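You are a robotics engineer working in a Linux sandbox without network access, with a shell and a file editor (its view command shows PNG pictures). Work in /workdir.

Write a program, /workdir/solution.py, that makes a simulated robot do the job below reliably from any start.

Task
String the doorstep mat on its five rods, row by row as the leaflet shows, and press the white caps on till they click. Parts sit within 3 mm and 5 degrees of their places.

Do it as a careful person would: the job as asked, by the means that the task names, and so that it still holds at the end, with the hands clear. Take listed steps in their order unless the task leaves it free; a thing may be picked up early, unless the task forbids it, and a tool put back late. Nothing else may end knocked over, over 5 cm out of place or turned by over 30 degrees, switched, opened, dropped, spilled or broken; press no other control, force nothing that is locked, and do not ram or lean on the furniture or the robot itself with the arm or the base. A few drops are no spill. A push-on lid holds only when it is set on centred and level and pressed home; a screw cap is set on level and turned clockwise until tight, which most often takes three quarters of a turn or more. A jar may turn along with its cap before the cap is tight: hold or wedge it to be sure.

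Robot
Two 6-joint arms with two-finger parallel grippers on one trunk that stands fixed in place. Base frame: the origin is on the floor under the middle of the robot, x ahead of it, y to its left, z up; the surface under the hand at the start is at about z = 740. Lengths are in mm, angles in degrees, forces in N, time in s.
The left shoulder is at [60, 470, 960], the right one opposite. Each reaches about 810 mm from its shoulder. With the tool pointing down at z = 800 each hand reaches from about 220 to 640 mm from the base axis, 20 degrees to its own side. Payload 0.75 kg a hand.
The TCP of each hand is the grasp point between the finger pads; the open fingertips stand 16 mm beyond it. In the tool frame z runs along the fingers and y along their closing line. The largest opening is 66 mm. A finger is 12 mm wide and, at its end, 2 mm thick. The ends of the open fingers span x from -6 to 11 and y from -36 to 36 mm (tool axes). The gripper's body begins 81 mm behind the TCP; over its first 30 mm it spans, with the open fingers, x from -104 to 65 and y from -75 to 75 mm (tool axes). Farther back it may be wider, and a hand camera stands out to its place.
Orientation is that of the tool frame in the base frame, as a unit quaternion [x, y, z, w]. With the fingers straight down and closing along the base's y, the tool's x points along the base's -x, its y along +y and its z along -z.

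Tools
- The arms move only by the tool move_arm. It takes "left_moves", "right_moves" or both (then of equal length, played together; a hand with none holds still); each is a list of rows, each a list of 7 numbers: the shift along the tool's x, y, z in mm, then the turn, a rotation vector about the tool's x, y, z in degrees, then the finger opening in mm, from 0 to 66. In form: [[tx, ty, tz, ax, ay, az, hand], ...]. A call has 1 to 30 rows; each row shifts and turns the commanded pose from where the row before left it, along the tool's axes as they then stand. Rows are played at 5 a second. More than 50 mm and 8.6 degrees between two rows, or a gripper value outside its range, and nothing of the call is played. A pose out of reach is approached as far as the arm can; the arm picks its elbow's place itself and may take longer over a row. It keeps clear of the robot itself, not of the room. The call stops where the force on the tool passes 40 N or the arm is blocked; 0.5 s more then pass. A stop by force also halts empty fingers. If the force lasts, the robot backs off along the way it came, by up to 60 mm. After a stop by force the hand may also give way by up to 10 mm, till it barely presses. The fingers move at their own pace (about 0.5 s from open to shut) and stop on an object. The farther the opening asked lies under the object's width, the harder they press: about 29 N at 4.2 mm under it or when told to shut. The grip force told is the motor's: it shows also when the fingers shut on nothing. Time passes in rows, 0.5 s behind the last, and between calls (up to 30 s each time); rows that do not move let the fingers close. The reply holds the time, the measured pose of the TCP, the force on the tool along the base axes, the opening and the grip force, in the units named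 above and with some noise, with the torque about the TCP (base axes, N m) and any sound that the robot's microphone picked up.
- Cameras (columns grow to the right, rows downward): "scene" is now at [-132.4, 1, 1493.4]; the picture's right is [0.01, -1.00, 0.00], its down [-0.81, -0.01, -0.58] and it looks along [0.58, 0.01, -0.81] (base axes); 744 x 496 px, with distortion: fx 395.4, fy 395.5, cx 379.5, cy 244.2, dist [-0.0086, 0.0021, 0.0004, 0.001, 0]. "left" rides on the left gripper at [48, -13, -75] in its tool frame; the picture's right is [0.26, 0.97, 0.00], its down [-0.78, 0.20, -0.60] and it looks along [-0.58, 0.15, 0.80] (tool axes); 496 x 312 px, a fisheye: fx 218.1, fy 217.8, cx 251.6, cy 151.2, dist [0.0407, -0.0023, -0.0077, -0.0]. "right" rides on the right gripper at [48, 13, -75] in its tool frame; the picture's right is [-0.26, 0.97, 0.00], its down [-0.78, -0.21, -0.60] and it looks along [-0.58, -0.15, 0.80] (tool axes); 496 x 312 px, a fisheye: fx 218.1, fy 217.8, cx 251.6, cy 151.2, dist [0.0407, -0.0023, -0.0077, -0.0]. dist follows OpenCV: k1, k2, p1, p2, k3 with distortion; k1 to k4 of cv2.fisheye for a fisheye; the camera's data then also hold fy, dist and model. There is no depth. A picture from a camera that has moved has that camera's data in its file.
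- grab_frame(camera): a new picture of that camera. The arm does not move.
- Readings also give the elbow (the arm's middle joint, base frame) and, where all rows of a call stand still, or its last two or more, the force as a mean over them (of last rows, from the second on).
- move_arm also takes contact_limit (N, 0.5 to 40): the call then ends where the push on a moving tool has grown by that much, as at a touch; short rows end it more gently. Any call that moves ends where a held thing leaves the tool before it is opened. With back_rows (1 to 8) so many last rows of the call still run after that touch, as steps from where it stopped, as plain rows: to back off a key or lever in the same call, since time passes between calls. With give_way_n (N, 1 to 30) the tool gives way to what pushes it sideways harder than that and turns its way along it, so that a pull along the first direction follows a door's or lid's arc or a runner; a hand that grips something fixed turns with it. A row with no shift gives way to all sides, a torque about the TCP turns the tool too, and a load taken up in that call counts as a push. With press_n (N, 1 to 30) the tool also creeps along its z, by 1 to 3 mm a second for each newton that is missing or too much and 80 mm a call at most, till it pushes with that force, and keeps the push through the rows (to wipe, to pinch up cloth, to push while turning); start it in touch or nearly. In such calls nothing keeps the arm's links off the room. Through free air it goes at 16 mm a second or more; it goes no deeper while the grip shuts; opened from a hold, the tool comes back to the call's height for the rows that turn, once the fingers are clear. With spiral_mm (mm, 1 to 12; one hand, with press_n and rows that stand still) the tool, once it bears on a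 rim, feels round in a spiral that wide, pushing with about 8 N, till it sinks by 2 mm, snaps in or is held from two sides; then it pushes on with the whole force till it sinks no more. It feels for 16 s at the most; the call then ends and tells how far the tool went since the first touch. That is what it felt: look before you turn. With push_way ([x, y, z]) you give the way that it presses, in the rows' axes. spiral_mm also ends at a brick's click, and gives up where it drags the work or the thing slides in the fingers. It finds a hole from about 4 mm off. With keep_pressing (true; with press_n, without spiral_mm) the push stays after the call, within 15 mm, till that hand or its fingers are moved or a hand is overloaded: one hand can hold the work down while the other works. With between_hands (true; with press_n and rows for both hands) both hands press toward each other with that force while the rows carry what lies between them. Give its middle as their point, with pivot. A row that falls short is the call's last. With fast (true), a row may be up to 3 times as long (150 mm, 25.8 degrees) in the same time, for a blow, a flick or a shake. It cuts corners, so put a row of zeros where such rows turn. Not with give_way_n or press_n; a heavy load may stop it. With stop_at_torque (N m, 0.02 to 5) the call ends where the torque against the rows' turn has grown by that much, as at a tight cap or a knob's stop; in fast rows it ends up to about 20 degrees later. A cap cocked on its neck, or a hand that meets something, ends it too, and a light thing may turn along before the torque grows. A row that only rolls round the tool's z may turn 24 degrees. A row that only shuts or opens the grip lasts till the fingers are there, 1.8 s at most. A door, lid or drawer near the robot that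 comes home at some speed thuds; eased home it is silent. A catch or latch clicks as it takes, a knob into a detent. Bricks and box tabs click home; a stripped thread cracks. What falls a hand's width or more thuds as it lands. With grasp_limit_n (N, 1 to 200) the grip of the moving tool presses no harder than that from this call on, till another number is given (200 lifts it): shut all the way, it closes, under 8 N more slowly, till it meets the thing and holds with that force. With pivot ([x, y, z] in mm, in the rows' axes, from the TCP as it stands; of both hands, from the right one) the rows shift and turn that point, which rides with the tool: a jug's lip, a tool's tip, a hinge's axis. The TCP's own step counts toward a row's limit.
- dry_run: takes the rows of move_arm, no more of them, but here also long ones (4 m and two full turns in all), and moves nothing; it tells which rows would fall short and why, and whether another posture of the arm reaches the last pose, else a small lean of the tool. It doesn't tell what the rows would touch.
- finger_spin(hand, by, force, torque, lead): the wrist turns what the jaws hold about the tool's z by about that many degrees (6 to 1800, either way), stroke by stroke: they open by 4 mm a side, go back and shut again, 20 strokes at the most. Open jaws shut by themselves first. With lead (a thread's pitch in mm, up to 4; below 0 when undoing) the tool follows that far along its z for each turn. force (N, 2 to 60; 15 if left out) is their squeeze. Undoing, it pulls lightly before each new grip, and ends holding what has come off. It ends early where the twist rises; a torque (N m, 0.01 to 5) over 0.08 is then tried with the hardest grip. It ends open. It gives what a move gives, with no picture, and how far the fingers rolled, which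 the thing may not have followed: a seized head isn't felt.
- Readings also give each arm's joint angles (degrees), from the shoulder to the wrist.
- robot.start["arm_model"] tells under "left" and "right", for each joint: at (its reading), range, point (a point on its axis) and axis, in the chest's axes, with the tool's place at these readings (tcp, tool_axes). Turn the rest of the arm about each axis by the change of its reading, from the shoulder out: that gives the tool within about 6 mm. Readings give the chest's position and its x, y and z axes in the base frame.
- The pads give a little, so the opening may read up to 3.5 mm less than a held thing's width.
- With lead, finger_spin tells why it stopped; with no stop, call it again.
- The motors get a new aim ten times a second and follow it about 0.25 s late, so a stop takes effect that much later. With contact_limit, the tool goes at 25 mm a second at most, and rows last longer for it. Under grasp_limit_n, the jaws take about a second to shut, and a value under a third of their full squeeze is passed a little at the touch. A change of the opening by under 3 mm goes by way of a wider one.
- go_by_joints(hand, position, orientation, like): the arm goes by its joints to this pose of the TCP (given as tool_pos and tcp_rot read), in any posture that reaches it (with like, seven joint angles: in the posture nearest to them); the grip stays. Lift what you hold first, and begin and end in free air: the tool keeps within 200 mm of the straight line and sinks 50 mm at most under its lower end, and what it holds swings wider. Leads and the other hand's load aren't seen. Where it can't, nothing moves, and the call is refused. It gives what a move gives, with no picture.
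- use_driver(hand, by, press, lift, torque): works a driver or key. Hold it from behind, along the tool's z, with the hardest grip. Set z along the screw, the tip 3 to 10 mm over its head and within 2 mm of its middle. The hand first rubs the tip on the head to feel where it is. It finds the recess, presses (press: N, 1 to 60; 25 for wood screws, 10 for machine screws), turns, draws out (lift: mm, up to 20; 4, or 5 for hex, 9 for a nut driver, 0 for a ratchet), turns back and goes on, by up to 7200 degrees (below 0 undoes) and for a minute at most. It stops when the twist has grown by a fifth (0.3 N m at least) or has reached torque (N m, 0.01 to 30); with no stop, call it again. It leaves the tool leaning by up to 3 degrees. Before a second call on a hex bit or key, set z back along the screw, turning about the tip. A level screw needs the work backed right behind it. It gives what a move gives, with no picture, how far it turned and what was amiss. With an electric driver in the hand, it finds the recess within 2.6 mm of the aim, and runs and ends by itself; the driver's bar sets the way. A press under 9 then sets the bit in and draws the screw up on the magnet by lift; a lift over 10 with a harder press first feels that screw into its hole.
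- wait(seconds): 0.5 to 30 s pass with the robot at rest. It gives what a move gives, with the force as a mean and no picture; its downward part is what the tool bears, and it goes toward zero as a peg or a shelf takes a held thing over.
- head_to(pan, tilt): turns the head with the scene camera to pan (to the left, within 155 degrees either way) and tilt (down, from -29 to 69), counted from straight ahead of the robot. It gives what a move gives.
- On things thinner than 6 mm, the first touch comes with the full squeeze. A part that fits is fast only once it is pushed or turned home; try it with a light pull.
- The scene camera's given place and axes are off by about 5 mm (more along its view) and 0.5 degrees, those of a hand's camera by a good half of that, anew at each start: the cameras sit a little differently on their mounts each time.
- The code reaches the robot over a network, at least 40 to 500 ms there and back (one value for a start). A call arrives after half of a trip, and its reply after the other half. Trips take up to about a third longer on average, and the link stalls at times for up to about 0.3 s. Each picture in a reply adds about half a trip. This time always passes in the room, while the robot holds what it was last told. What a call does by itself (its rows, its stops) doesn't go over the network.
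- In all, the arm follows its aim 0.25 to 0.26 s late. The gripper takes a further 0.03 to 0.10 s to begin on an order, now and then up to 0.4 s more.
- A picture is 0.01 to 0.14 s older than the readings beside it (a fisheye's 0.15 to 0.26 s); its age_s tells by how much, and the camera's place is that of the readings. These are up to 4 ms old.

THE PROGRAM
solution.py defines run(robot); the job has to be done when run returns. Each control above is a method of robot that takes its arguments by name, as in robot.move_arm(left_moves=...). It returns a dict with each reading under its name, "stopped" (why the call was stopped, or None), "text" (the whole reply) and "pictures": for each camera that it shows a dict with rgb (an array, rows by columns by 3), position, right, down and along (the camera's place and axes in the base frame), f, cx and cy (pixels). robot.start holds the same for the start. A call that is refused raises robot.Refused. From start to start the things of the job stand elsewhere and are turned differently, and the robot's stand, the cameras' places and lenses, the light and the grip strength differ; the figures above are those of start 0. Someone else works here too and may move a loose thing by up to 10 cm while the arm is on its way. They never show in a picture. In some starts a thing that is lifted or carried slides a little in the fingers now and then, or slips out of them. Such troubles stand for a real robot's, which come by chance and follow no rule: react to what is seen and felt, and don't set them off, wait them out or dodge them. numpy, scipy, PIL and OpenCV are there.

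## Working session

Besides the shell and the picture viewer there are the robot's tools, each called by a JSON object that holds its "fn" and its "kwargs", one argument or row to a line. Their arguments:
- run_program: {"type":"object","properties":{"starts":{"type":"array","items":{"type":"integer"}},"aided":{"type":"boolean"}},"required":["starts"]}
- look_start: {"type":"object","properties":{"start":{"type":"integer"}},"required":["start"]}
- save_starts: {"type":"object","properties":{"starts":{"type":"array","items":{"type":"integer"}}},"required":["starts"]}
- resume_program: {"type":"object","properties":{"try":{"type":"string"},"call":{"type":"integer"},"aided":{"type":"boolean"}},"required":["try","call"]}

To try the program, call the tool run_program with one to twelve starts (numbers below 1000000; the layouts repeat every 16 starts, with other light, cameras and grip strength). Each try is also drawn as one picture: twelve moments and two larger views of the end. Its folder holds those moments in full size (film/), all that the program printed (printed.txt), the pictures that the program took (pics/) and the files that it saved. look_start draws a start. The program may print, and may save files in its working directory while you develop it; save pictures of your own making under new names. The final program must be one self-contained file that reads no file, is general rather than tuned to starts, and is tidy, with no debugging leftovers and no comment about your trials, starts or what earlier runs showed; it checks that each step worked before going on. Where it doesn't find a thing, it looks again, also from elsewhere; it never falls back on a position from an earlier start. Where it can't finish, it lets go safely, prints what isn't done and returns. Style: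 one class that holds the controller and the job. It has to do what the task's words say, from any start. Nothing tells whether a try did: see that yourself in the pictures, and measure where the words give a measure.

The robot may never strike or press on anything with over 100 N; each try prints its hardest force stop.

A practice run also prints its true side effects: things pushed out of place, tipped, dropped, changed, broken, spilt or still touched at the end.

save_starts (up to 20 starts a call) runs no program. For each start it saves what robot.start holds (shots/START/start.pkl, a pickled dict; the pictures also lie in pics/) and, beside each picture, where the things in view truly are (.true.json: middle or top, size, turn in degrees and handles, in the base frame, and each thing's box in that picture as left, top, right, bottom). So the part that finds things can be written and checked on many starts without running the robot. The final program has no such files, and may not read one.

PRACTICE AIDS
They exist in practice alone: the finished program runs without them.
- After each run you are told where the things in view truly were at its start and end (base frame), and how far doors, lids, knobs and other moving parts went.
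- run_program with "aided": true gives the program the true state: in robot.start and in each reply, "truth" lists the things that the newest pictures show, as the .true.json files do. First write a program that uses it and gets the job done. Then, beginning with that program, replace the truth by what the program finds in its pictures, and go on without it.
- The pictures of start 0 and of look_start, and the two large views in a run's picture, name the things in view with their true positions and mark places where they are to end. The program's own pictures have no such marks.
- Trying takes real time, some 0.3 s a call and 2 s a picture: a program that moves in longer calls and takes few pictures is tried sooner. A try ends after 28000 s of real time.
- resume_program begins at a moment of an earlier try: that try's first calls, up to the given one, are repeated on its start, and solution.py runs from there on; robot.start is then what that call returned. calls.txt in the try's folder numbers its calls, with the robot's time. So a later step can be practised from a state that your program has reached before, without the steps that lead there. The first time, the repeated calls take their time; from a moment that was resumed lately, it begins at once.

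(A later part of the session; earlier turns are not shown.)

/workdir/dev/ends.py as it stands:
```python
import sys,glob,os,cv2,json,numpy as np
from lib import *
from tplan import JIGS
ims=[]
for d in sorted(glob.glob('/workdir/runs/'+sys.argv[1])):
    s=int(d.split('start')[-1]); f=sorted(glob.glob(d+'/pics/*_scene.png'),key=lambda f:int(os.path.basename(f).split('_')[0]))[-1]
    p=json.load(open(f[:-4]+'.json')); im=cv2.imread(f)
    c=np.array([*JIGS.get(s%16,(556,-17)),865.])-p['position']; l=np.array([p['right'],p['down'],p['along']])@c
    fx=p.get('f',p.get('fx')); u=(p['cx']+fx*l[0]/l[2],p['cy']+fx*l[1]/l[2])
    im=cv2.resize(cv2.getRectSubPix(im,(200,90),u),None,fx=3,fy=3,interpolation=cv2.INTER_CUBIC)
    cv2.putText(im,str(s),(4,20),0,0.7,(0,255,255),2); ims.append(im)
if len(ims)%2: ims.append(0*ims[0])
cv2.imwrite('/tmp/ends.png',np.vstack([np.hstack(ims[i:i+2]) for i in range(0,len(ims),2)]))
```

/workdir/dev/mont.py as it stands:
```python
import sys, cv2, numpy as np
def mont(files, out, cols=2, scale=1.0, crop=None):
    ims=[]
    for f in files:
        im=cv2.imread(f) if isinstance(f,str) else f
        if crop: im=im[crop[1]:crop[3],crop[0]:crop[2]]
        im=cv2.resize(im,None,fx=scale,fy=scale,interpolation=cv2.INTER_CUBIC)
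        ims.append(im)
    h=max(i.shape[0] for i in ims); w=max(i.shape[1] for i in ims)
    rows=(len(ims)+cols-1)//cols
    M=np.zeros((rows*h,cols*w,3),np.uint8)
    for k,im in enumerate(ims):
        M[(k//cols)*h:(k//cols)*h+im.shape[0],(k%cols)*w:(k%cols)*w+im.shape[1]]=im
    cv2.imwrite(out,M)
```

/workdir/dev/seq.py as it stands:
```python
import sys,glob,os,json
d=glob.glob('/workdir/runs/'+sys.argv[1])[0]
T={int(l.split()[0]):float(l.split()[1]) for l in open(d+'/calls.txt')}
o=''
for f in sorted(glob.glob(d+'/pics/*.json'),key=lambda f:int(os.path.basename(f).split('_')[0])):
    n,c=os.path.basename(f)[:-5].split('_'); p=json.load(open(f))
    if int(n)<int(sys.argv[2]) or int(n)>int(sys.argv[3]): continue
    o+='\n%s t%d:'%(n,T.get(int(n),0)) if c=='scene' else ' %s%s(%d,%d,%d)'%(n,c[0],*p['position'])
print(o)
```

View /tmp/ends.png

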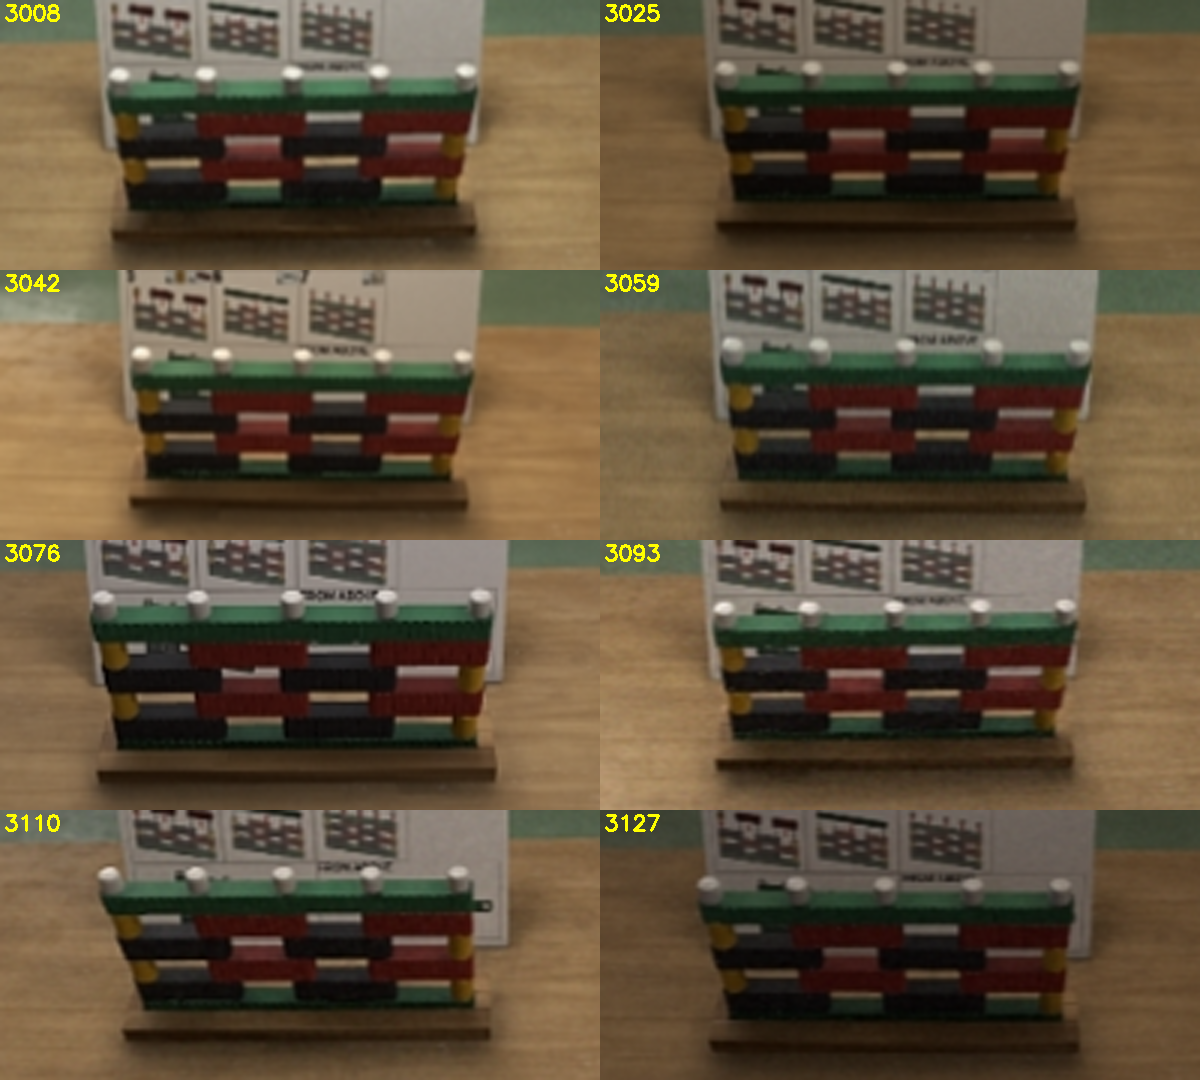

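{"fn": "run_program", "kwargs": {
  "starts": [3144,3161,3178,3195,3212,3229,3246,3263]
}}

```text
start 3144: the program ran to its end; ended at 1725 s after 905 calls; force stops 0; side effects: none; picture: runs/029_start3144/film.png
truly, at the start (base frame, mm): black mat link middle [389.0, 444.0, 764.0], turned -31.0 degrees; black mat link middle [329.0, 217.0, 764.0], turned 59.0 degrees; round spacer middle [348.0, 65.0, 764.0], turned -88.0 degrees; red mat link middle [601.0, -500.0, 761.0], turned -30.0 degrees; red mat link middle [458.0, -127.0, 764.0], turned -58.0 degrees; round spacer middle [486.0, 174.0, 764.0], turned -105.0 degrees; black mat link middle [645.0, 310.0, 764.0], turned 74.0 degrees; black mat link middle [396.0, 89.0, 764.0], turned -94.0 degrees; round spacer middle [416.0, 368.0, 764.0], turned 17.0 degrees; red mat link middle [506.0, -302.0, 764.0], turned -90.0 degrees; red mat link middle [630.0, -372.0, 764.0], turned -178.0 degrees; round spacer middle [321.0, 314.0, 764.0], turned -104.0 degrees; long edge strip middle [344.0, -196.0, 760.0], turned 101.0 degrees; rod cap middle [394.0, -452.0, 758.0], turned 48.0 degrees; rod cap middle [416.0, -407.0, 758.0], turned -90.0 degrees; rod cap middle [438.0, -463.0, 758.0], turned -77.0 degrees
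truly, at the end (base frame, mm): black mat link middle [556.0, -56.0, 854.0], turned -90.0 degrees; black mat link middle [557.0, 104.0, 854.0], turned -90.0 degrees; round spacer middle [556.0, 143.0, 824.0], turned 81.0 degrees; red mat link middle [557.0, -136.0, 884.0], turned 90.0 degrees; red mat link middle [557.0, 24.0, 824.0], turned -90.0 degrees; round spacer middle [556.0, -176.0, 794.0], turned -117.0 degrees; black mat link middle [556.0, 104.0, 794.0], turned -89.0 degrees; black mat link middle [557.0, -56.0, 794.0], turned -90.0 degrees; round spacer middle [557.0, -176.0, 854.0], turned 99.0 degrees; red mat link middle [556.0, -136.0, 824.0], turned 90.0 degrees; red mat link middle [557.0, 24.0, 884.0], turned -90.0 degrees; round spacer middle [556.0, 143.0, 884.0], turned -114.0 degrees; long edge strip middle [557.0, -16.0, 910.0], turned 90.0 degrees; rod cap middle [556.0, -176.0, 931.0], turned 42.0 degrees; rod cap middle [556.0, 64.0, 931.0], turned -89.0 degrees; rod cap middle [556.0, -96.0, 931.0], turned -169.0 degrees

start 3161: the program ran to its end; ended at 1637 s after 967 calls; force stops 0; side effects: none; picture: runs/029_start3161/film.png
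truly, at the start (base frame, mm): black mat link middle [441.0, 73.0, 764.0], turned -89.0 degrees; black mat link middle [485.0, 140.0, 764.0], turned 86.0 degrees; round spacer middle [570.0, 479.0, 764.0], turned -39.0 degrees; red mat link middle [571.0, -409.0, 764.0], turned -97.0 degrees; red mat link middle [547.0, -286.0, 764.0], turned -19.0 degrees; round spacer middle [310.0, 475.0, 764.0], turned -75.0 degrees; black mat link middle [630.0, 390.0, 764.0], turned 104.0 degrees; black mat link middle [401.0, 241.0, 764.0], turned -159.0 degrees; round spacer middle [642.0, 482.0, 764.0], turned -63.0 degrees; red mat link middle [645.0, -318.0, 764.0], turned 75.0 degrees; red mat link middle [462.0, -440.0, 762.0], turned 156.0 degrees; round spacer middle [635.0, 276.0, 764.0], turned -149.0 degrees; long edge strip middle [372.0, -1.0, 760.0], turned 87.0 degrees; rod cap middle [358.0, -287.0, 758.0], turned 136.0 degrees; rod cap middle [395.0, -341.0, 758.0], turned -30.0 degrees; rod cap middle [476.0, -357.0, 758.0], turned -90.0 degrees
truly, at the end (base frame, mm): black mat link middle [556.0, -6.0, 794.0], turned -90.0 degrees; black mat link middle [556.0, 153.0, 794.0], turned 90.0 degrees; round spacer middle [556.0, 193.0, 824.0], turned -64.0 degrees; red mat link middle [556.0, 73.0, 884.0], turned -90.0 degrees; red mat link middle [556.0, 74.0, 824.0], turned -90.0 degrees; round spacer middle [556.0, 194.0, 884.0], turned -61.0 degrees; black mat link middle [556.0, -6.0, 854.0], turned 91.0 degrees; black mat link middle [556.0, 153.0, 854.0], turned 90.0 degrees; round spacer middle [556.0, -126.0, 854.0], turned -100.0 degrees; red mat link middle [557.0, -87.0, 824.0], turned 90.0 degrees; red mat link middle [556.0, -87.0, 884.0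], turned -90.0 degrees; round spacer middle [556.0, -127.0, 794.0], turned 173.0 degrees; long edge strip middle [556.0, 33.0, 910.0], turned 90.0 degrees; rod cap middle [556.0, 34.0, 931.0], turned 14.0 degrees; rod cap middle [556.0, -46.0, 931.0], turned 75.0 degrees; rod cap middle [556.0, 114.0, 931.0], turned 142.0 degrees

start 3178: the program ran to its end; ended at 1432 s after 871 calls; force stops 0; side effects: none; picture: runs/029_start3178/film.png
truly, at the start (base frame, mm): black mat link middle [464.0, -21.0, 764.0], turned -53.0 degrees; black mat link middle [674.0, 371.0, 764.0], turned -29.0 degrees; round spacer middle [452.0, 278.0, 764.0], turned 115.0 degrees; red mat link middle [344.0, -360.0, 764.0], turned -107.0 degrees; red mat link middle [524.0, -481.0, 764.0], turned 151.0 degrees; round spacer middle [444.0, 91.0, 764.0], turned -33.0 degrees; black mat link middle [488.0, 114.0, 764.0], turned -90.0 degrees; black mat link middle [518.0, 481.0, 752.0], turned -5.0 degrees; round spacer middle [469.0, 338.0, 764.0], turned 167.0 degrees; red mat link middle [452.0, -181.0, 764.0], turned -116.0 degrees; red mat link middle [649.0, -486.0, 764.0], turned 52.0 degrees; round spacer middle [348.0, 352.0, 764.0], turned -95.0 degrees; long edge strip middle [331.0, 32.0, 760.0], turned 82.0 degrees; rod cap middle [285.0, -341.0, 753.0], turned -12.0 degrees; rod cap middle [425.0, -347.0, 758.0], turned -48.0 degrees; rod cap middle [450.0, -283.0, 758.0], turned 73.0 degrees
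truly, at the end (base frame, mm): black mat link middle [556.0, 103.0, 794.0], turned -90.0 degrees; black mat link middle [556.0, 103.0, 854.0], turned -90.0 degrees; round spacer middle [556.0, 143.0, 824.0], turned -172.0 degrees; red mat link middle [556.0, -137.0, 824.0], turned 90.0 degrees; red mat link middle [556.0, 23.0, 884.0], turned -90.0 degrees; round spacer middle [557.0, -177.0, 794.0], turned -35.0 degrees; black mat link middle [557.0, -57.0, 794.0], turned 90.0 degrees; black mat link middle [556.0, -56.0, 854.0], turned 90.0 degrees; round spacer middle [556.0, -177.0, 854.0], turned -171.0 degrees; red mat link middle [556.0, 24.0, 824.0], turned -90.0 degrees; red mat link middle [556.0, -136.0, 884.0], turned 90.0 degrees; round spacer middle [556.0, 144.0, 884.0], turned -53.0 degrees; long edge strip middle [556.0, -16.0, 910.0], turned 90.0 degrees; rod cap middle [556.0, -177.0, 931.0], turned -148.0 degrees; rod cap middle [556.0, -97.0, 931.0], turned -57.0 degrees; rod cap middle [556.0, 63.0, 931.0], turned -166.0 degrees

start 3195: the program ran to its end; ended at 1851 s after 944 calls; force stops 0; side effects: none; picture: runs/029_start3195/film.png
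truly, at the start (base frame, mm): black mat link middle [395.0, 429.0, 764.0], turned 161.0 degrees; black mat link middle [322.0, -16.0, 764.0], turned 62.0 degrees; round spacer middle [323.0, 280.0, 764.0], turned -42.0 degrees; red mat link middle [345.0, -241.0, 764.0], turned -119.0 degrees; red mat link middle [453.0, -235.0, 764.0], turned 74.0 degrees; round spacer middle [392.0, 272.0, 764.0], turned 78.0 degrees; black mat link middle [628.0, 445.0, 764.0], turned -157.0 degrees; black mat link middle [494.0, 312.0, 764.0], turned -15.0 degrees; round spacer middle [356.0, 190.0, 764.0], turned -18.0 degrees; red mat link middle [506.0, -302.0, 764.0], turned -90.0 degrees; red mat link middle [671.0, -310.0, 764.0], turned 3.0 degrees; round spacer middle [646.0, 335.0, 764.0], turned -106.0 degrees; long edge strip middle [443.0, 62.0, 760.0], turned -91.0 degrees; rod cap middle [285.0, -483.0, 750.0], turned 120.0 degrees; rod cap middle [363.0, -370.0, 758.0], turned -50.0 degrees; rod cap middle [453.0, -471.0, 758.0], turned 141.0 degrees
truly, at the end (base frame, mm): black mat link middle [557.0, -58.0, 854.0], turned -90.0 degrees; black mat link middle [557.0, -58.0, 794.0], turned 90.0 degrees; round spacer middle [556.0, 142.0, 884.0], turned 149.0 degrees; red mat link middle [556.0, -138.0, 884.0], turned 90.0 degrees; red mat link middle [556.0, -138.0, 824.0], turned 90.0 degrees; round spacer middle [557.0, 143.0, 824.0], turned 118.0 degrees; black mat link middle [557.0, 103.0, 854.0], turned 90.0 degrees; black mat link middle [557.0, 102.0, 794.0], turned -90.0 degrees; round spacer middle [557.0, -178.0, 854.0], turned -92.0 degrees; red mat link middle [556.0, 23.0, 824.0], turned -90.0 degrees; red mat link middle [557.0, 22.0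, 884.0], turned 90.0 degrees; round spacer middle [556.0, -177.0, 794.0], turned 157.0 degrees; long edge strip middle [556.0, -17.0, 910.0], turned -90.0 degrees; rod cap middle [556.0, -177.0, 931.0], turned 74.0 degrees; rod cap middle [556.0, -17.0, 931.0], turned 28.0 degrees; rod cap middle [556.0, -97.0, 931.0], turned 143.0 degrees

start 3212: the program ran to its end; ended at 1410 s after 864 calls; force stops 0; side effects: none; picture: runs/029_start3212/film.png
truly, at the start (base frame, mm): black mat link middle [389.0, 465.0, 764.0], turned 177.0 degrees; black mat link middle [539.0, 394.0, 764.0], turned -13.0 degrees; round spacer middle [429.0, 235.0, 764.0], turned -18.0 degrees; red mat link middle [328.0, -206.0, 764.0], turned 65.0 degrees; red mat link middle [648.0, -421.0, 764.0], turned 168.0 degrees; round spacer middle [442.0, 126.0, 764.0], turned -9.0 degrees; black mat link middle [557.0, 504.0, 763.0], turned 69.0 degrees; black mat link middle [673.0, 354.0, 764.0], turned -62.0 degrees; round spacer middle [353.0, 389.0, 764.0], turned 54.0 degrees; red mat link middle [665.0, -320.0, 764.0], turned 170.0 degrees; red mat link middle [478.0, -80.0, 764.0], turned 89.0 degrees; round spacer middle [367.0, 338.0, 764.0], turned 91.0 degrees; long edge strip middle [346.0, 82.0, 760.0], turned 94.0 degrees; rod cap middle [316.0, -302.0, 758.0], turned 169.0 degrees; rod cap middle [393.0, -233.0, 758.0], turned -71.0 degrees; rod cap middle [455.0, -353.0, 758.0], turned 110.0 degrees
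truly, at the end (base frame, mm): black mat link middle [556.0, -6.0, 854.0], turned -90.0 degrees; black mat link middle [556.0, -6.0, 794.0], turned 90.0 degrees; round spacer middle [556.0, 194.0, 824.0], turned -11.0 degrees; red mat link middle [556.0, 74.0, 884.0], turned 90.0 degrees; red mat link middle [556.0, -87.0, 884.0], turned -90.0 degrees; round spacer middle [556.0, -127.0, 794.0], turned -12.0 degrees; black mat link middle [556.0, 154.0, 854.0], turned -90.0 degrees; black mat link middle [556.0, 154.0, 794.0], turned -90.0 degrees; round spacer middle [555.0, 194.0, 884.0], turned -3.0 degrees; red mat link middle [555.0, -87.0, 824.0], turned -90.0 degrees; red mat link middle [555.0, 74.0, 824.0], turned 90.0 degrees; round spacer middle [556.0, -127.0, 854.0], turned -67.0 degrees; long edge strip middle [556.0, 34.0, 910.0], turned 90.0 degrees; rod cap middle [556.0, -126.0, 931.0], turned 94.0 degrees; rod cap middle [556.0, 34.0, 931.0], turned -111.0 degrees; rod cap middle [556.0, -46.0, 931.0], turned -175.0 degrees

start 3229: the program ran to its end; ended at 1475 s after 899 calls; force stops 0; side effects: none; picture: runs/029_start3229/film.png
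truly, at the start (base frame, mm): black mat link middle [449.0, 232.0, 764.0], turned 13.0 degrees; black mat link middle [443.0, 327.0, 764.0], turned 76.0 degrees; round spacer middle [344.0, 441.0, 764.0], turned -116.0 degrees; red mat link middle [616.0, -491.0, 763.0], turned 115.0 degrees; red mat link middle [483.0, -308.0, 764.0], turned 3.0 degrees; round spacer middle [506.0, 443.0, 764.0], turned 106.0 degrees; black mat link middle [626.0, 458.0, 763.0], turned -94.0 degrees; black mat link middle [687.0, 280.0, 764.0], turned 95.0 degrees; round spacer middle [304.0, 149.0, 764.0], turned 120.0 degrees; red mat link middle [338.0, -25.0, 764.0], turned -79.0 degrees; red mat link middle [608.0, -330.0, 764.0], turned 2.0 degrees; round spacer middle [462.0, 524.0, 755.0], turned 98.0 degrees; long edge strip middle [440.0, -38.0, 760.0], turned -94.0 degrees; rod cap middle [398.0, -367.0, 758.0], turned -27.0 degrees; rod cap middle [449.0, -454.0, 758.0], turned -72.0 degrees; rod cap middle [476.0, -407.0, 758.0], turned -90.0 degrees
truly, at the end (base frame, mm): black mat link middle [556.0, 103.0, 794.0], turned -90.0 degrees; black mat link middle [556.0, 103.0, 854.0], turned -90.0 degrees; round spacer middle [556.0, -176.0, 854.0], turned 22.0 degrees; red mat link middle [556.0, -136.0, 884.0], turned -90.0 degrees; red mat link middle [556.0, 23.0, 824.0], turned 90.0 degrees; round spacer middle [556.0, 143.0, 824.0], turned -170.0 degrees; black mat link middle [557.0, -57.0, 854.0], turned -90.0 degrees; black mat link middle [556.0, -56.0, 794.0], turned -90.0 degrees; round spacer middle [556.0, -176.0, 794.0], turned 113.0 degrees; red mat link middle [556.0, 23.0, 884.0], turned -90.0 degrees; red mat link middle [556.0, -136.0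, 824.0], turned 91.0 degrees; round spacer middle [556.0, 144.0, 884.0], turned -112.0 degrees; long edge strip middle [556.0, -17.0, 910.0], turned -90.0 degrees; rod cap middle [556.0, -97.0, 931.0], turned 71.0 degrees; rod cap middle [556.0, -177.0, 931.0], turned -76.0 degrees; rod cap middle [556.0, -17.0, 931.0], turned 13.0 degrees

start 3246: the program ran to its end; ended at 1620 s after 1072 calls; force stops 0; side effects: none; picture: runs/029_start3246/film.png
truly, at the start (base frame, mm): black mat link middle [316.0, 282.0, 764.0], turned 105.0 degrees; black mat link middle [633.0, 230.0, 764.0], turned -166.0 degrees; round spacer middle [548.0, 419.0, 764.0], turned 56.0 degrees; red mat link middle [343.0, -289.0, 764.0], turned -90.0 degrees; red mat link middle [425.0, -331.0, 764.0], turned 88.0 degrees; round spacer middle [272.0, 110.0, 764.0], turned -76.0 degrees; black mat link middle [372.0, 434.0, 764.0], turned 120.0 degrees; black mat link middle [480.0, 289.0, 764.0], turned 11.0 degrees; round spacer middle [477.0, 445.0, 764.0], turned -161.0 degrees; red mat link middle [637.0, -361.0, 764.0], turned 149.0 degrees; red mat link middle [467.0, -275.0, 764.0], turned 87.0 degrees; round spacer middle [599.0, 352.0, 764.0], turned 145.0 degrees; long edge strip middle [329.0, -23.0, 760.0], turned 85.0 degrees; rod cap middle [302.0, -312.0, 758.0], turned 107.0 degrees; rod cap middle [387.0, -466.0, 758.0], turned -155.0 degrees; rod cap middle [457.0, -413.0, 758.0], turned -153.0 degrees
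truly, at the end (base frame, mm): black mat link middle [507.0, 103.0, 854.0], turned -90.0 degrees; black mat link middle [507.0, 103.0, 794.0], turned 90.0 degrees; round spacer middle [506.0, -178.0, 854.0], turned -172.0 degrees; red mat link middle [506.0, -138.0, 884.0], turned 90.0 degrees; red mat link middle [506.0, -138.0, 824.0], turned -90.0 degrees; round spacer middle [506.0, 142.0, 824.0], turned -62.0 degrees; black mat link middle [507.0, -57.0, 854.0], turned -90.0 degrees; black mat link middle [507.0, -57.0, 794.0], turned 90.0 degrees; round spacer middle [507.0, 142.0, 884.0], turned -78.0 degrees; red mat link middle [507.0, 22.0, 884.0], turned -90.0 degrees; red mat link middle [506.0, 22.0, 824.0], turned 90.0 degrees; round spacer middle [507.0, -178.0, 794.0], turned 178.0 degrees; long edge strip middle [506.0, -18.0, 910.0], turned 90.0 degrees; rod cap middle [506.0, 63.0, 931.0], turned -125.0 degrees; rod cap middle [506.0, -177.0, 931.0], turned -87.0 degrees; rod cap middle [507.0, 143.0, 931.0], turned 4.0 degrees

start 3263: the program ran to its end; ended at 1645 s after 908 calls; force stops 0; side effects: none; picture: runs/029_start3263/film.png
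truly, at the start (base frame, mm): black mat link middle [366.0, 268.0, 764.0], turned -90.0 degrees; black mat link middle [369.0, 408.0, 764.0], turned -64.0 degrees; round spacer middle [316.0, 104.0, 764.0], turned 120.0 degrees; red mat link middle [345.0, -327.0, 764.0], turned -90.0 degrees; red mat link middle [498.0, -337.0, 764.0], turned -42.0 degrees; round spacer middle [414.0, 494.0, 755.0], turned -74.0 degrees; black mat link middle [520.0, 372.0, 764.0], turned -111.0 degrees; black mat link middle [617.0, 340.0, 764.0], turned -93.0 degrees; round spacer middle [464.0, 417.0, 764.0], turned -100.0 degrees; red mat link middle [354.0, -151.0, 764.0], turned -89.0 degrees; red mat link middle [472.0, -134.0, 764.0], turned -96.0 degrees; round spacer middle [687.0, 260.0, 764.0], turned 133.0 degrees; long edge strip middle [396.0, -17.0, 760.0], turned -90.0 degrees; rod cap middle [285.0, -403.0, 753.0], turned 64.0 degrees; rod cap middle [349.0, -463.0, 758.0], turned 148.0 degrees; rod cap middle [395.0, -355.0, 758.0], turned -127.0 degrees
truly, at the end (base frame, mm): black mat link middle [556.0, 104.0, 854.0], turned -90.0 degrees; black mat link middle [557.0, -57.0, 854.0], turned -90.0 degrees; round spacer middle [557.0, 144.0, 824.0], turned -38.0 degrees; red mat link middle [556.0, -137.0, 884.0], turned 90.0 degrees; red mat link middle [556.0, -136.0, 824.0], turned 90.0 degrees; round spacer middle [556.0, 144.0, 884.0], turned 44.0 degrees; black mat link middle [556.0, -56.0, 794.0], turned -90.0 degrees; black mat link middle [556.0, 104.0, 794.0], turned -90.0 degrees; round spacer middle [557.0, -176.0, 854.0], turned -68.0 degrees; red mat link middle [556.0, 24.0, 884.0], turned -90.0 degrees; red mat link middle [556.0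, 24.0, 824.0], turned -90.0 degrees; round spacer middle [556.0, -177.0, 794.0], turned -158.0 degrees; long edge strip middle [556.0, -17.0, 910.0], turned -90.0 degrees; rod cap middle [556.0, -176.0, 931.0], turned -70.0 degrees; rod cap middle [556.0, -96.0, 931.0], turned 46.0 degrees; rod cap middle [556.0, 64.0, 931.0], turned 5.0 degrees
```

```bash
cd /workdir/dev; python ends.py '029*'; wc -c ../runs/029*/printed.txt | tail -1; cmp ../solution.py /tmp/final028.py && echo same; cat > pat.py <<'EOF'
import sys,glob,os,json
for d in sorted(glob.glob('/workdir/runs/'+sys.argv[1])):
    segs=[]
    for f in sorted(glob.glob(d+'/pics/*.json'),key=lambda f:int(os.path.basename(f).split('_')[0])):
        n,c=os.path.basename(f)[:-5].split('_')
        if int(n)<90: continue
        if c=='scene': segs.append([int(n),''])
        elif segs: segs[-1][1]+=c[0]
    print(d[-4:],' '.join('%d:%s'%(n,s if len(s)<8 else '[%d]'%len(s)) if s else '|' for n,s in segs).replace('llllll','L').replace('rrrrrr','R'))
EOF
python pat.py '02[89]*'; ls ../runs/029_start3246; grep -v "move_arm$\|grab_frame$" ../runs/029_start3246/calls.txt | head
```

```text
0 total
same
3008 99:[19] 157:L | 199:llll 228:R | 274:llll 301:R | 343:L | 380:rrrr 409:L | 449:R | 487:Ll | 528:llll 553:R | 598:llll 624:R | 661:l 665:[31] | 756:L | 796:Rr | 834:rrrr 855:r 860:r | | 876:rrrr 901:lllll | 936:rrrrr | 971:Rr | 1016:rrrrr | 1051:R |
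3025 99:L | 146:llll 173:R | 214:llll 241:R | 280:L | 325:R | 367:Rr | 410:Ll | 450:lllll 478:R | 519:R | 559:Ll | 596:R | 635:Rr | 677:rrrr 695:r 702:r | | 719:rrrr 744:lllll | 779:rrrrr | 813:rrrrr | 854:rrrrr | 891:rrrrr |
3042 99:L | 142:llll 169:R | 213:llll 245:R | 291:L | 330:rrrr 364:L | 403:R | 441:L | 482:lllll 510:R | 549:llll 577:R | 614:L | 649:L | 686:Rr | 725:rrrr 743:r 748:r | | 764:rrrr 792:lllll | 828:R 866:lllll | 902:Rr | 947:rrrrr | 987:rrrrr |
3059 99:L | 144:llll 171:R | 215:llll 245:R | 284:L | 327:R | 365:Rr | 415:Ll | 459:llll 484:R | 522:R | 570:L | 605:Rr | 644:Rr | 686:rrrr 709:r 714:r | | 732:rrrr 756:lllll | 791:R | 835:R | 872:rrrrr | 907:rrrrr |
3076 96:Ll | 146:llll 175:Ll | 221:llll 247:R | 286:l 290:L | 327:rrrr 357:[8] | 403:R | 444:L | 492:lllll 520:Rr | 562:llll 586:R | 623:L | 660:rrrr 683:L | 721:R | 758:lllll | 787:rrrrr 806:r 811:r | | 827:rrrr 850:lllll | 888:rrrr 912:lllll | 946:rrrrr | 987:R | 1025:R |
3093 99:L | 151:llll 183:R | 232:R | 272:L | 311:R | 350:R | 391:L | 431:llll 456:R | 497:llll 526:R | 569:Ll | 610:lll 630:L | 668:R | 705:rrrr 729:r 734:r | | 757:rrrr 783:rrrr 814:L | 855:R 887:lllll | 924:rrrrr | 961:rrr 969:rrrrr | 1003:R |
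3110 99:L | 145:L | 186:L | 227:L | 271:rrrr 296:L | 336:rrrr 360:L | 402:Ll | 443:L | 481:L | 521:L | 557:Ll | 598:rrrrr 631:Ll | 675:llll 691:l 697:l | | 712:lllll | 753:rrrr 778:lllll | 813:rrrr 836:L | 872:rrrr 896:lllll | 927:R |
3127 98:L | 146:L | 196:L | 238:L | 277:rrrr 306:L | 343:R | 382:L | 420:Ll | 465:L | 502:L | 537:rrrrr 566:L | 604:Rr | 648:llll 666:l 671:l | | 686:rrrr 711:lllll | 747:rrrr 771:L | 808:R | 847:R | 886:rrrrr |
3144 99:L | 148:R | 193:llll 220:R | 265:L | 308:L | 355:R | 396:L | 434:lllll 462:rrrr 481:R | 520:llll 544:R | 581:L | 615:R | 651:Rr | 688:rrrr 705:r 709:r | | 724:rrrrr 753:l 757:lllll | 789:rrrrr 815:lllll | 849:R | 887:rrrrr | 923:R |
3161 99:L | 151:rrrrr 182:R | 221:llll 251:R | 296:L | 342:rrrr 368:L | 406:R | 448:L | 488:L | 529:llll 558:R | 598:L | 634:rrrrr 662:L | 707:Rr | 747:llll 767:l 773:l | | 790:rrrr 815:lllll | 851:rrrr 875:lllll | 913:R | 954:rrrrr | 988:rrrrr |
3178 98:L | 141:llll 180:R | 225:R | 272:[8] | 326:R | 368:R | 409:L | 447:Ll | 490:llll 515:R | 556:L | 591:Rr | 635:Rr | 675:rrrr 698:r 703:r | | 722:rrrr 745:lllll | 780:rrrrr | 814:rrrrr | 850:rrrrr | 885:R |
3195 100:L | 147:Rr | 190:llll 225:R | 269:L | 310:rrrr 339:L | 383:R | 422:Ll | 463:lllll 489:R | 529:rlll 562:R | 601:L | 638:R | 678:R | 715:rrrr 732:r 737:r | | 753:rrrrr 786:lllll | 818:R 850:lllll | 888:rrrrr | 925:R | 963:R |
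3212 98:L | 144:llll 171:Ll | 218:R | 260:L | 299:L | 346:R | 388:Ll | 428:L | 465:llll 494:R | 531:L | 567:L | 609:Rr | 651:llll 669:l 674:l | | 689:rrrr 713:L | 751:rrrr 774:lllll | 809:R | 845:rrrrr | 882:rrrrr |
3229 98:L | 145:llll 175:R | 213:Rr | 265:l 269:L | 310:R | 349:R | 386:[8] | 443:lllll 475:R | 517:lllll 543:R | 584:L | 622:L | 659:Rr | 701:rrrr 718:r 723:r | | 738:rrrr 762:lllll | 802:R | 847:rrrrr | 881:rrrrr | 918:R |
3246 96:L | 145:llll 169:Ll | 217:llll 244:R | 286:L | 327:r 331:R | 367:R | 410:L | 451:Ll | 496:llll 523:R | 561:Ll | 600:R | 642:R | 679:llll 698:l 703:l | | 719:rrrr 746:[16] 923:Ll | 979:rrrrr | 1013:rrrrr | 1053:R | 1088:rrrrr |
3263 99:L | 144:llll 171:R | 213:llll 239:R | 283:L | 324:rrrr 354:L | 391:R | 433:L | 470:lllll 498:R | 537:llll 560:R | 596:L | 632:L | 675:R | 710:rrrr 730:r 735:r | | 753:rrrr 776:lllll | 811:rrrrr | 849:rrrrr | 885:rrrrr | 923:R |
calls.txt
film
film.png
pics
printed.txt
solution.py
3 7.6 s head_to
```

View /tmp/ends.png

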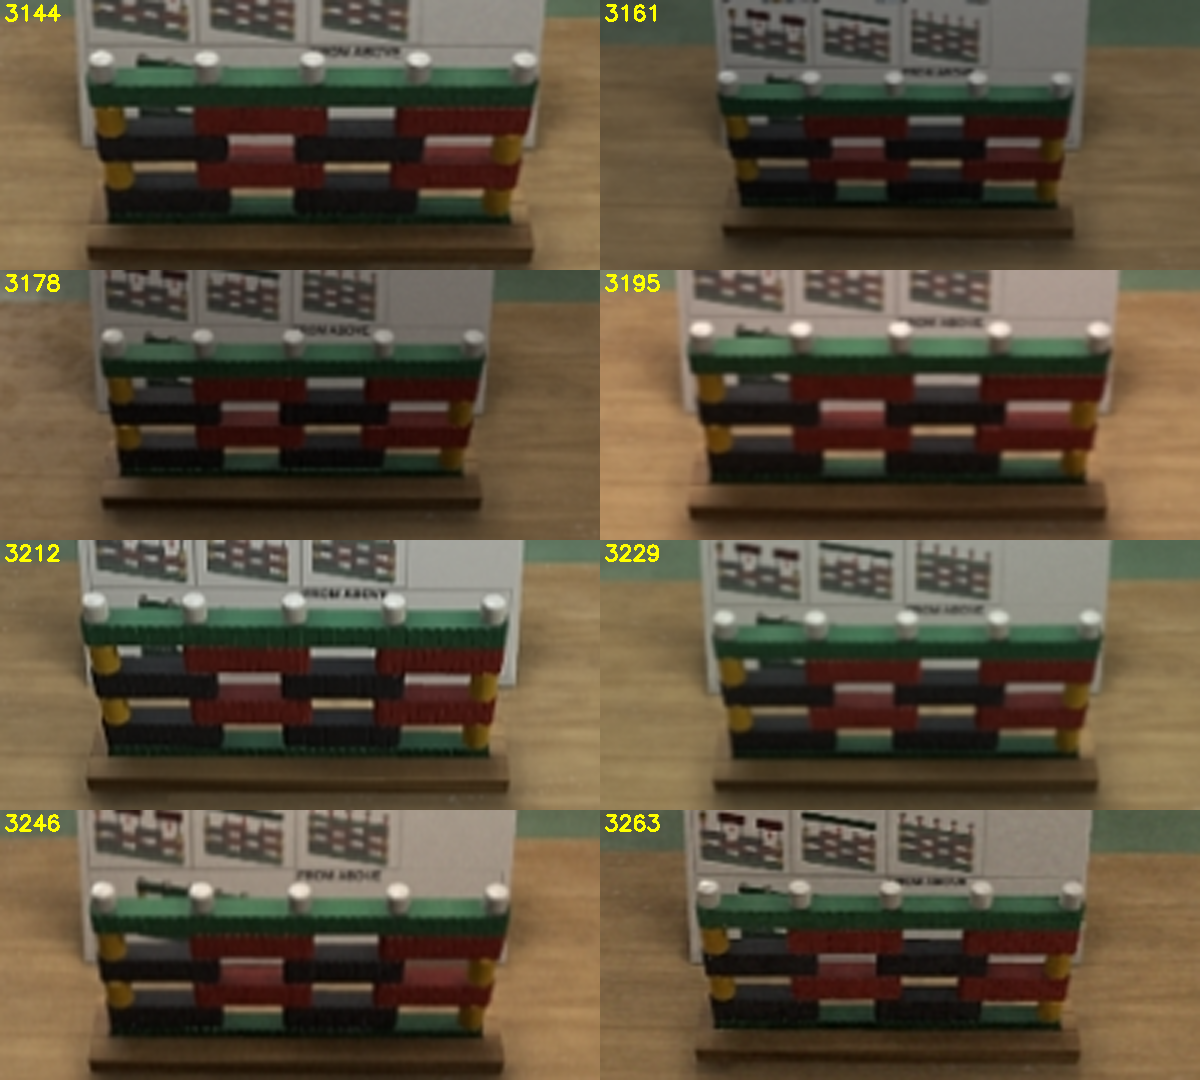

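```bash
cd /workdir/dev; cat > strip.py <<'EOF'
import sys,glob,os,cv2,numpy as np
from mont import mont
ims=[]
for a in sys.argv[1:]:
    s,lo,hi=a.split(':'); d=glob.glob('/workdir/runs/*_start'+s)[-1]
    for f in sorted(glob.glob(d+'/pics/*.png'),key=lambda f:int(os.path.basename(f).split('_')[0])):
        n,c=os.path.basename(f)[:-4].split('_')
        if int(lo)<=int(n)<=int(hi):
            im=cv2.imread(f)
            im=im[100:370,130:560] if c=='scene' else im[::-1,::-1]
            im=cv2.resize(im,(397,250),interpolation=cv2.INTER_AREA)
            ims.append(cv2.putText(im,'%s:%s%s'%(s,n,c[0]),(3,15),0,.5,(0,255,255)))
mont(ims,'/tmp/a.png',cols=5)
EOF
python strip.py 3246:719:800 3246:895:979; python seq.py 029_start3246 719 979
```

```text
719 t1158: 721r(432,-355,897) 725r(442,-367,871) 733r(440,-365,839) 738r(442,-366,869)
746 t1192: 748l(370,-25,906) 751l(375,-4,907) 755l(382,8,877) 763l(383,7,847) 768l(381,8,869) 772l(528,165,1038) 793l(530,165,1042) 819l(528,167,1036) 825l(527,166,1039) 847l(527,166,1040) 867l(527,166,1038) 874l(526,164,1039) 880l(530,167,1041) 889l(522,164,1035) 895l(529,165,1041) 914l(523,164,1052)
923 t1404: 925l(371,-26,901) 928l(373,-4,909) 932l(392,-10,875) 937l(393,-9,846) 942l(393,-9,872) 946l(535,153,1043) 965l(535,153,1046)
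978 t1486:
979 t1486:
```

View /tmp/a.png

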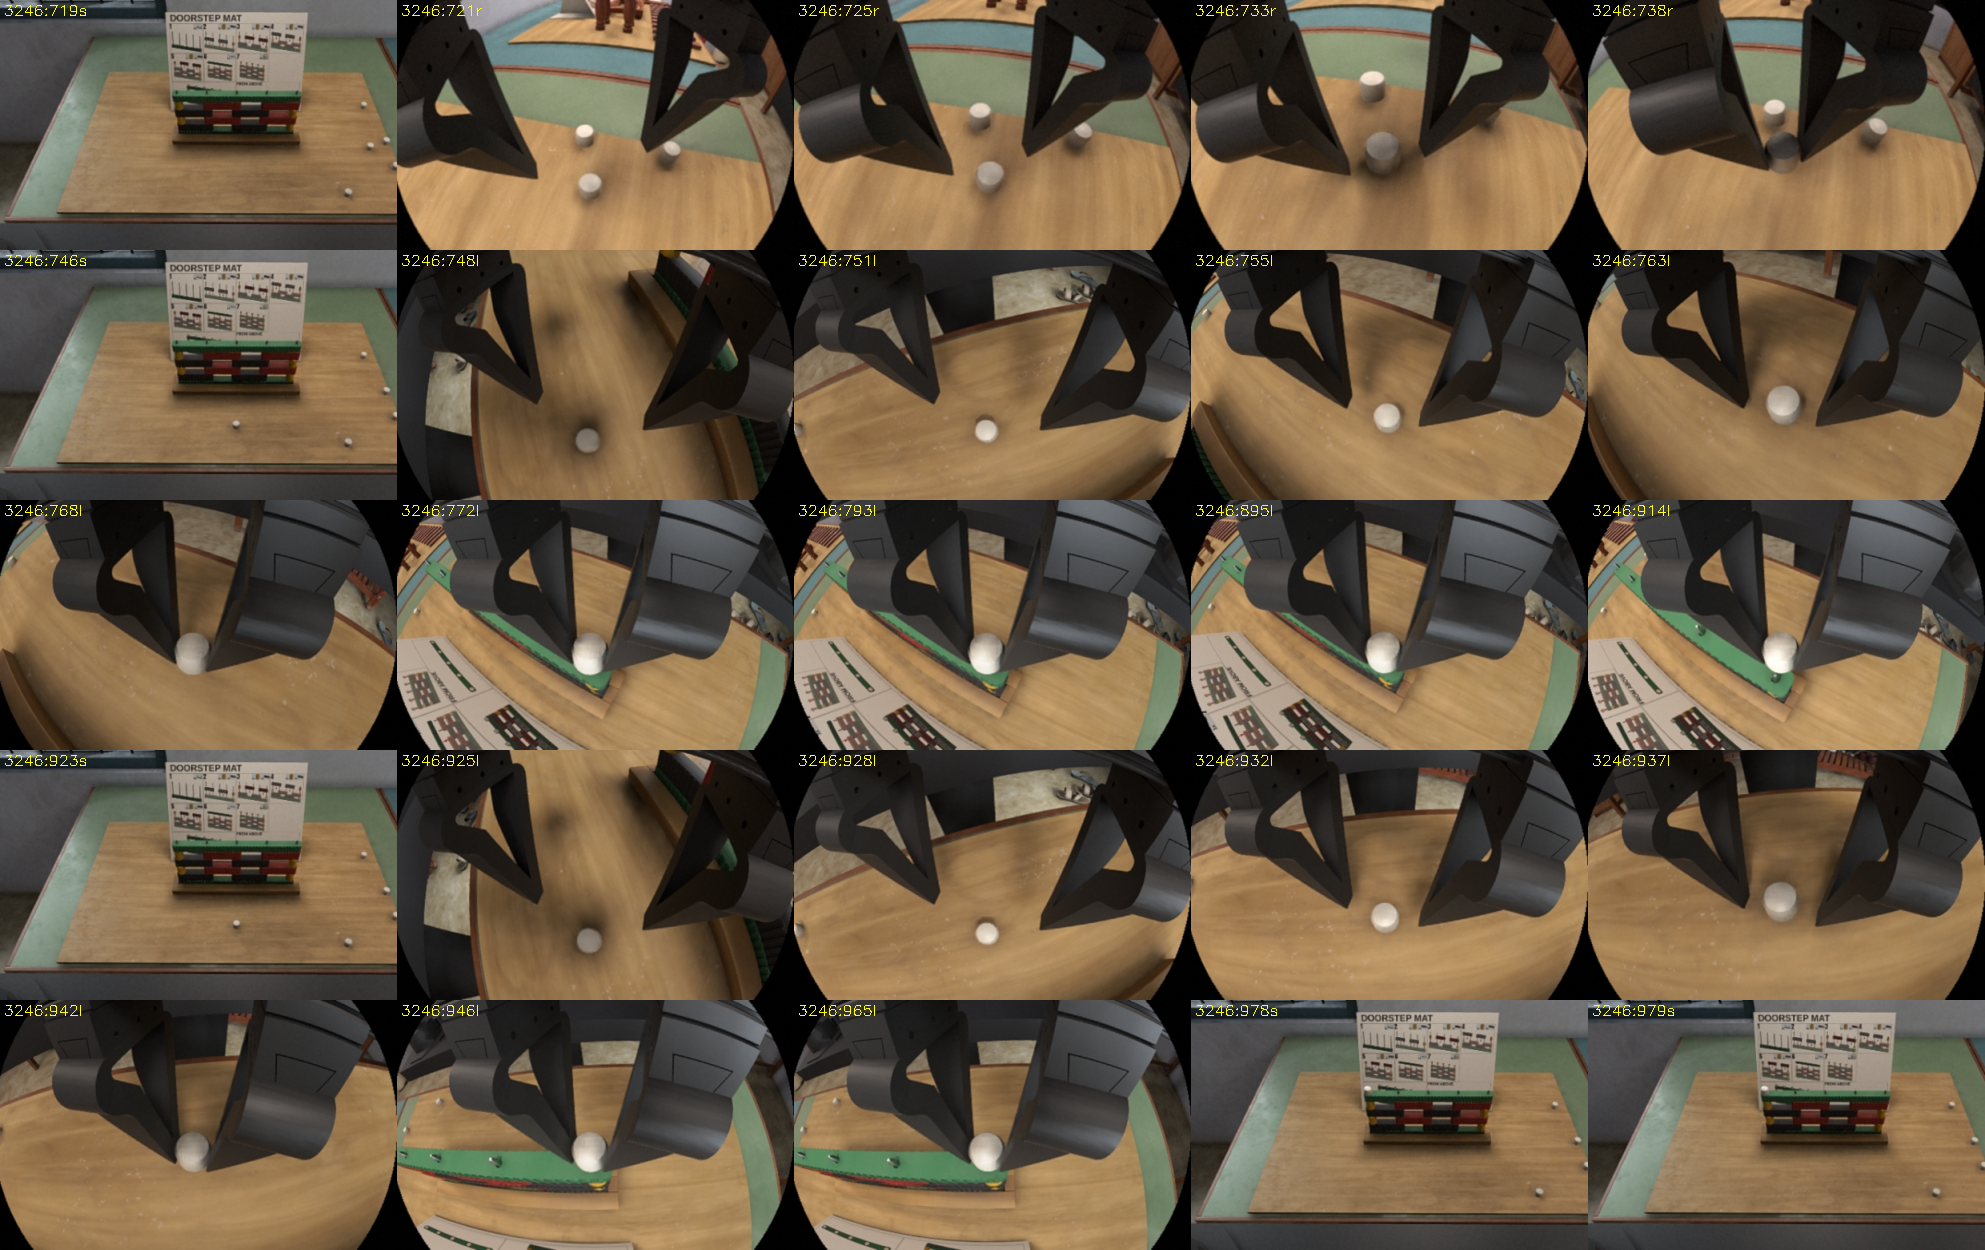

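```bash
cd /workdir/dev; cat > tsnap.py <<'EOF'
import glob,re,sys,numpy as np
R=[]
for f in sorted(sum((glob.glob('/workdir/runs/%s/log.txt'%a) for a in sys.argv[1:]),[])):
    N=open(f).read().splitlines(); cap=False; cur=None
    for i,l in enumerate(N):
        if ' PLAN ' in l: cap=' cap ' in l; arm='left' if 'left' in l else 'right'; lean=l.split('lean')[1].split()[1]
        if cap and ' probe ' in l: cur=dict(f=f[14:-8],c=l.split()[0],arm=arm,lean=lean,s=[],snap=False); R.append(cur)
        if cap and '   depth ' in l:
            F=float(N[i-1].split('F [')[1].split(']')[0].split()[2]); cur['s'].append((float(l.split()[2]),F)); cur['snap']='True' in l
ok=[r for r in R if r['snap']]; print(len(R),len(ok))
mx=np.array([max(f for _,f in r['s'][:-1]) for r in ok]); print('max F before snap',np.percentile(mx,[0,10,50,90,97,100]).round(1))
print('depth before snap',np.percentile([r['s'][-2][0] for r in ok],[0,10,50,90,97,100]).round(1),'steps',np.percentile([len(r['s']) for r in ok],[0,10,50,90,97,100]))
for r in sorted(ok,key=lambda r:-len(r['s']))[:4]+[r for r in R if not r['snap']][:14]: print(r['f'],r['c'],r['arm'],r['lean'],r['snap'],' '.join('%.0f/%.0f'%s for s in r['s']))
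EOF
python tsnap.py '02[235]*' '01[89]*'; sed -n 772,830p ../runs/029_start3246/calls.txt | awk '{printf "%s:%s ",$1,$2}'
```

```text
223 189
max F before snap [ 2.6  5.5  9.4 11.  11.5 16.5]
depth before snap [ 6.6  9.7 11.4 12.5 13.  14.8] steps [ 4.  6.  7. 10. 11. 15.]
022_start234 936 right 49 True -5/1 -2/2 4/1 4/2 6/1 9/1 11/3 11/4 11/5 11/5 11/7 11/6 11/10 12/11 12/11
022_start319 1027 right 69 True -3/2 1/2 5/3 9/4 9/4 9/5 10/8 10/8 11/10 10/11 11/12 11/12 12/14 13/15
023_start362 798 right 49 True -7/-2 -1/1 3/2 4/0 4/1 5/0 10/1 11/3 11/4 11/5 11/6 12/8 12/9 12/10
023_start362 883 right 29 True -4/0 -0/0 2/1 2/1 4/2 6/1 9/2 11/1 12/5 12/7 12/10 12/9 13/13
019_start89 1014 right 69 False -2/-2 1/-1 4/-0 5/2 7/2 11/2 12/7 12/5 13/10 14/10 14/10 14/14 14/13 16/14 16/15 16/16 16/16 16/18 16/19 16/22
019_start89 1042 right 69 False 4/2 13/2 13/2 13/4 13/8 13/8 13/10 13/9 13/10 13/13 13/14 13/14 13/15 14/15 13/18 13/18 13/20 13/22 13/22 14/24
019_start89 1068 right 69 False -3/0 -3/0 2/-0 3/3 8/2 11/2 13/5 13/7 13/7 13/9 13/12 13/12 13/12 14/14 14/15 14/17 14/17 14/17 14/20 14/22
019_start89 1095 right 69 False -1/3 3/2 9/2 9/2 12/2 12/6 13/8 13/8 13/11 13/12 13/13 13/12 13/15 13/16 13/16 13/18 13/20 13/21 13/20 14/25
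019_start89 1124 right 69 False 7/2 8/2 8/4 12/4 12/4 12/5 12/6 12/10 12/12 12/14 12/16 12/16 13/17 12/18 12/18 12/19 13/20 13/22 13/24 13/27
019_start89 1155 right 69 False -7/-0 -6/-2 -1/-1 0/2 4/2 6/3 12/3 12/6 12/5 12/7 13/12 12/13 13/11 13/15 13/14 13/16 13/16 13/16 13/18 13/20
019_start89 1183 right 69 False -4/-4 -5/3 -0/2 6/2 6/4 10/2 12/5 12/6 12/10 13/10 13/12 13/11 13/13 13/15 13/17 13/16 13/17 13/20 13/21 13/22
019_start89 1210 right 69 False -3/-2 -2/-1 -3/-1 4/3 10/3 12/8 12/6 12/10 12/11 12/13 12/12 12/12 13/16 13/16 13/17 13/16 13/20 13/20 13/20 13/21
019_start89 1239 right 69 False -6/-0 -2/2 1/2 8/2 11/2 12/4 12/7 12/9 12/10 13/11 13/12 13/12 13/14 13/15 13/15 13/16 13/18 13/19 13/18 14/21
019_start89 1269 right 69 False -4/-1 -4/-1 -0/-0 7/1 7/2 11/3 12/6 12/9 12/9 12/12 12/14 12/14 12/15 12/16 12/16 12/15 13/17 12/18 12/20 12/22
019_start89 1451 right 49 False 1/12
019_start89 1464 right 49 False 1/4 1/4 1/10
019_start89 1474 right 49 False 0/2 1/8
022_start251 956 right 59 False -5/-0 -0/-1 0/4 0/7 0/13
772:1219.2 773:1220.0 774:1220.8 775:1222.2 776:1223.0 777:1223.1 778:1226.5 779:1227.3 780:1228.1 781:1228.9 782:1229.7 783:1230.5 784:1231.3 785:1232.1 786:1232.9 787:1233.7 788:1234.5 789:1235.3 790:1236.1 791:1236.9 792:1238.8 793:1240.3 794:1241.2 795:1243.7 796:1245.1 797:1246.0 798:1246.0 799:1247.3 800:1248.3 801:1249.1 802:1249.9 803:1250.9 804:1251.7 805:1252.5 806:1253.4 807:1254.2 808:1255.0 809:1255.8 810:1256.6 811:1257.4 812:1259.2 813:1260.5 814:1261.3 815:1263.8 816:1265.4 817:1266.2 818:1266.3 819:1267.3 820:1268.2 821:1269.0 822:1269.9 823:1271.3 824:1272.1 825:1272.2 826:1274.7 827:1275.5 828:1276.3 829:1277.7 830:1278.6 
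```

```bash
cd /workdir/dev; python strip.py 3008:661:665 3008:755:755 3093:610:630 3093:961:969 3076:286:290 3229:265:269 3246:327:331 3144:753:757 3008:99:99
```

```text
(no output)
```

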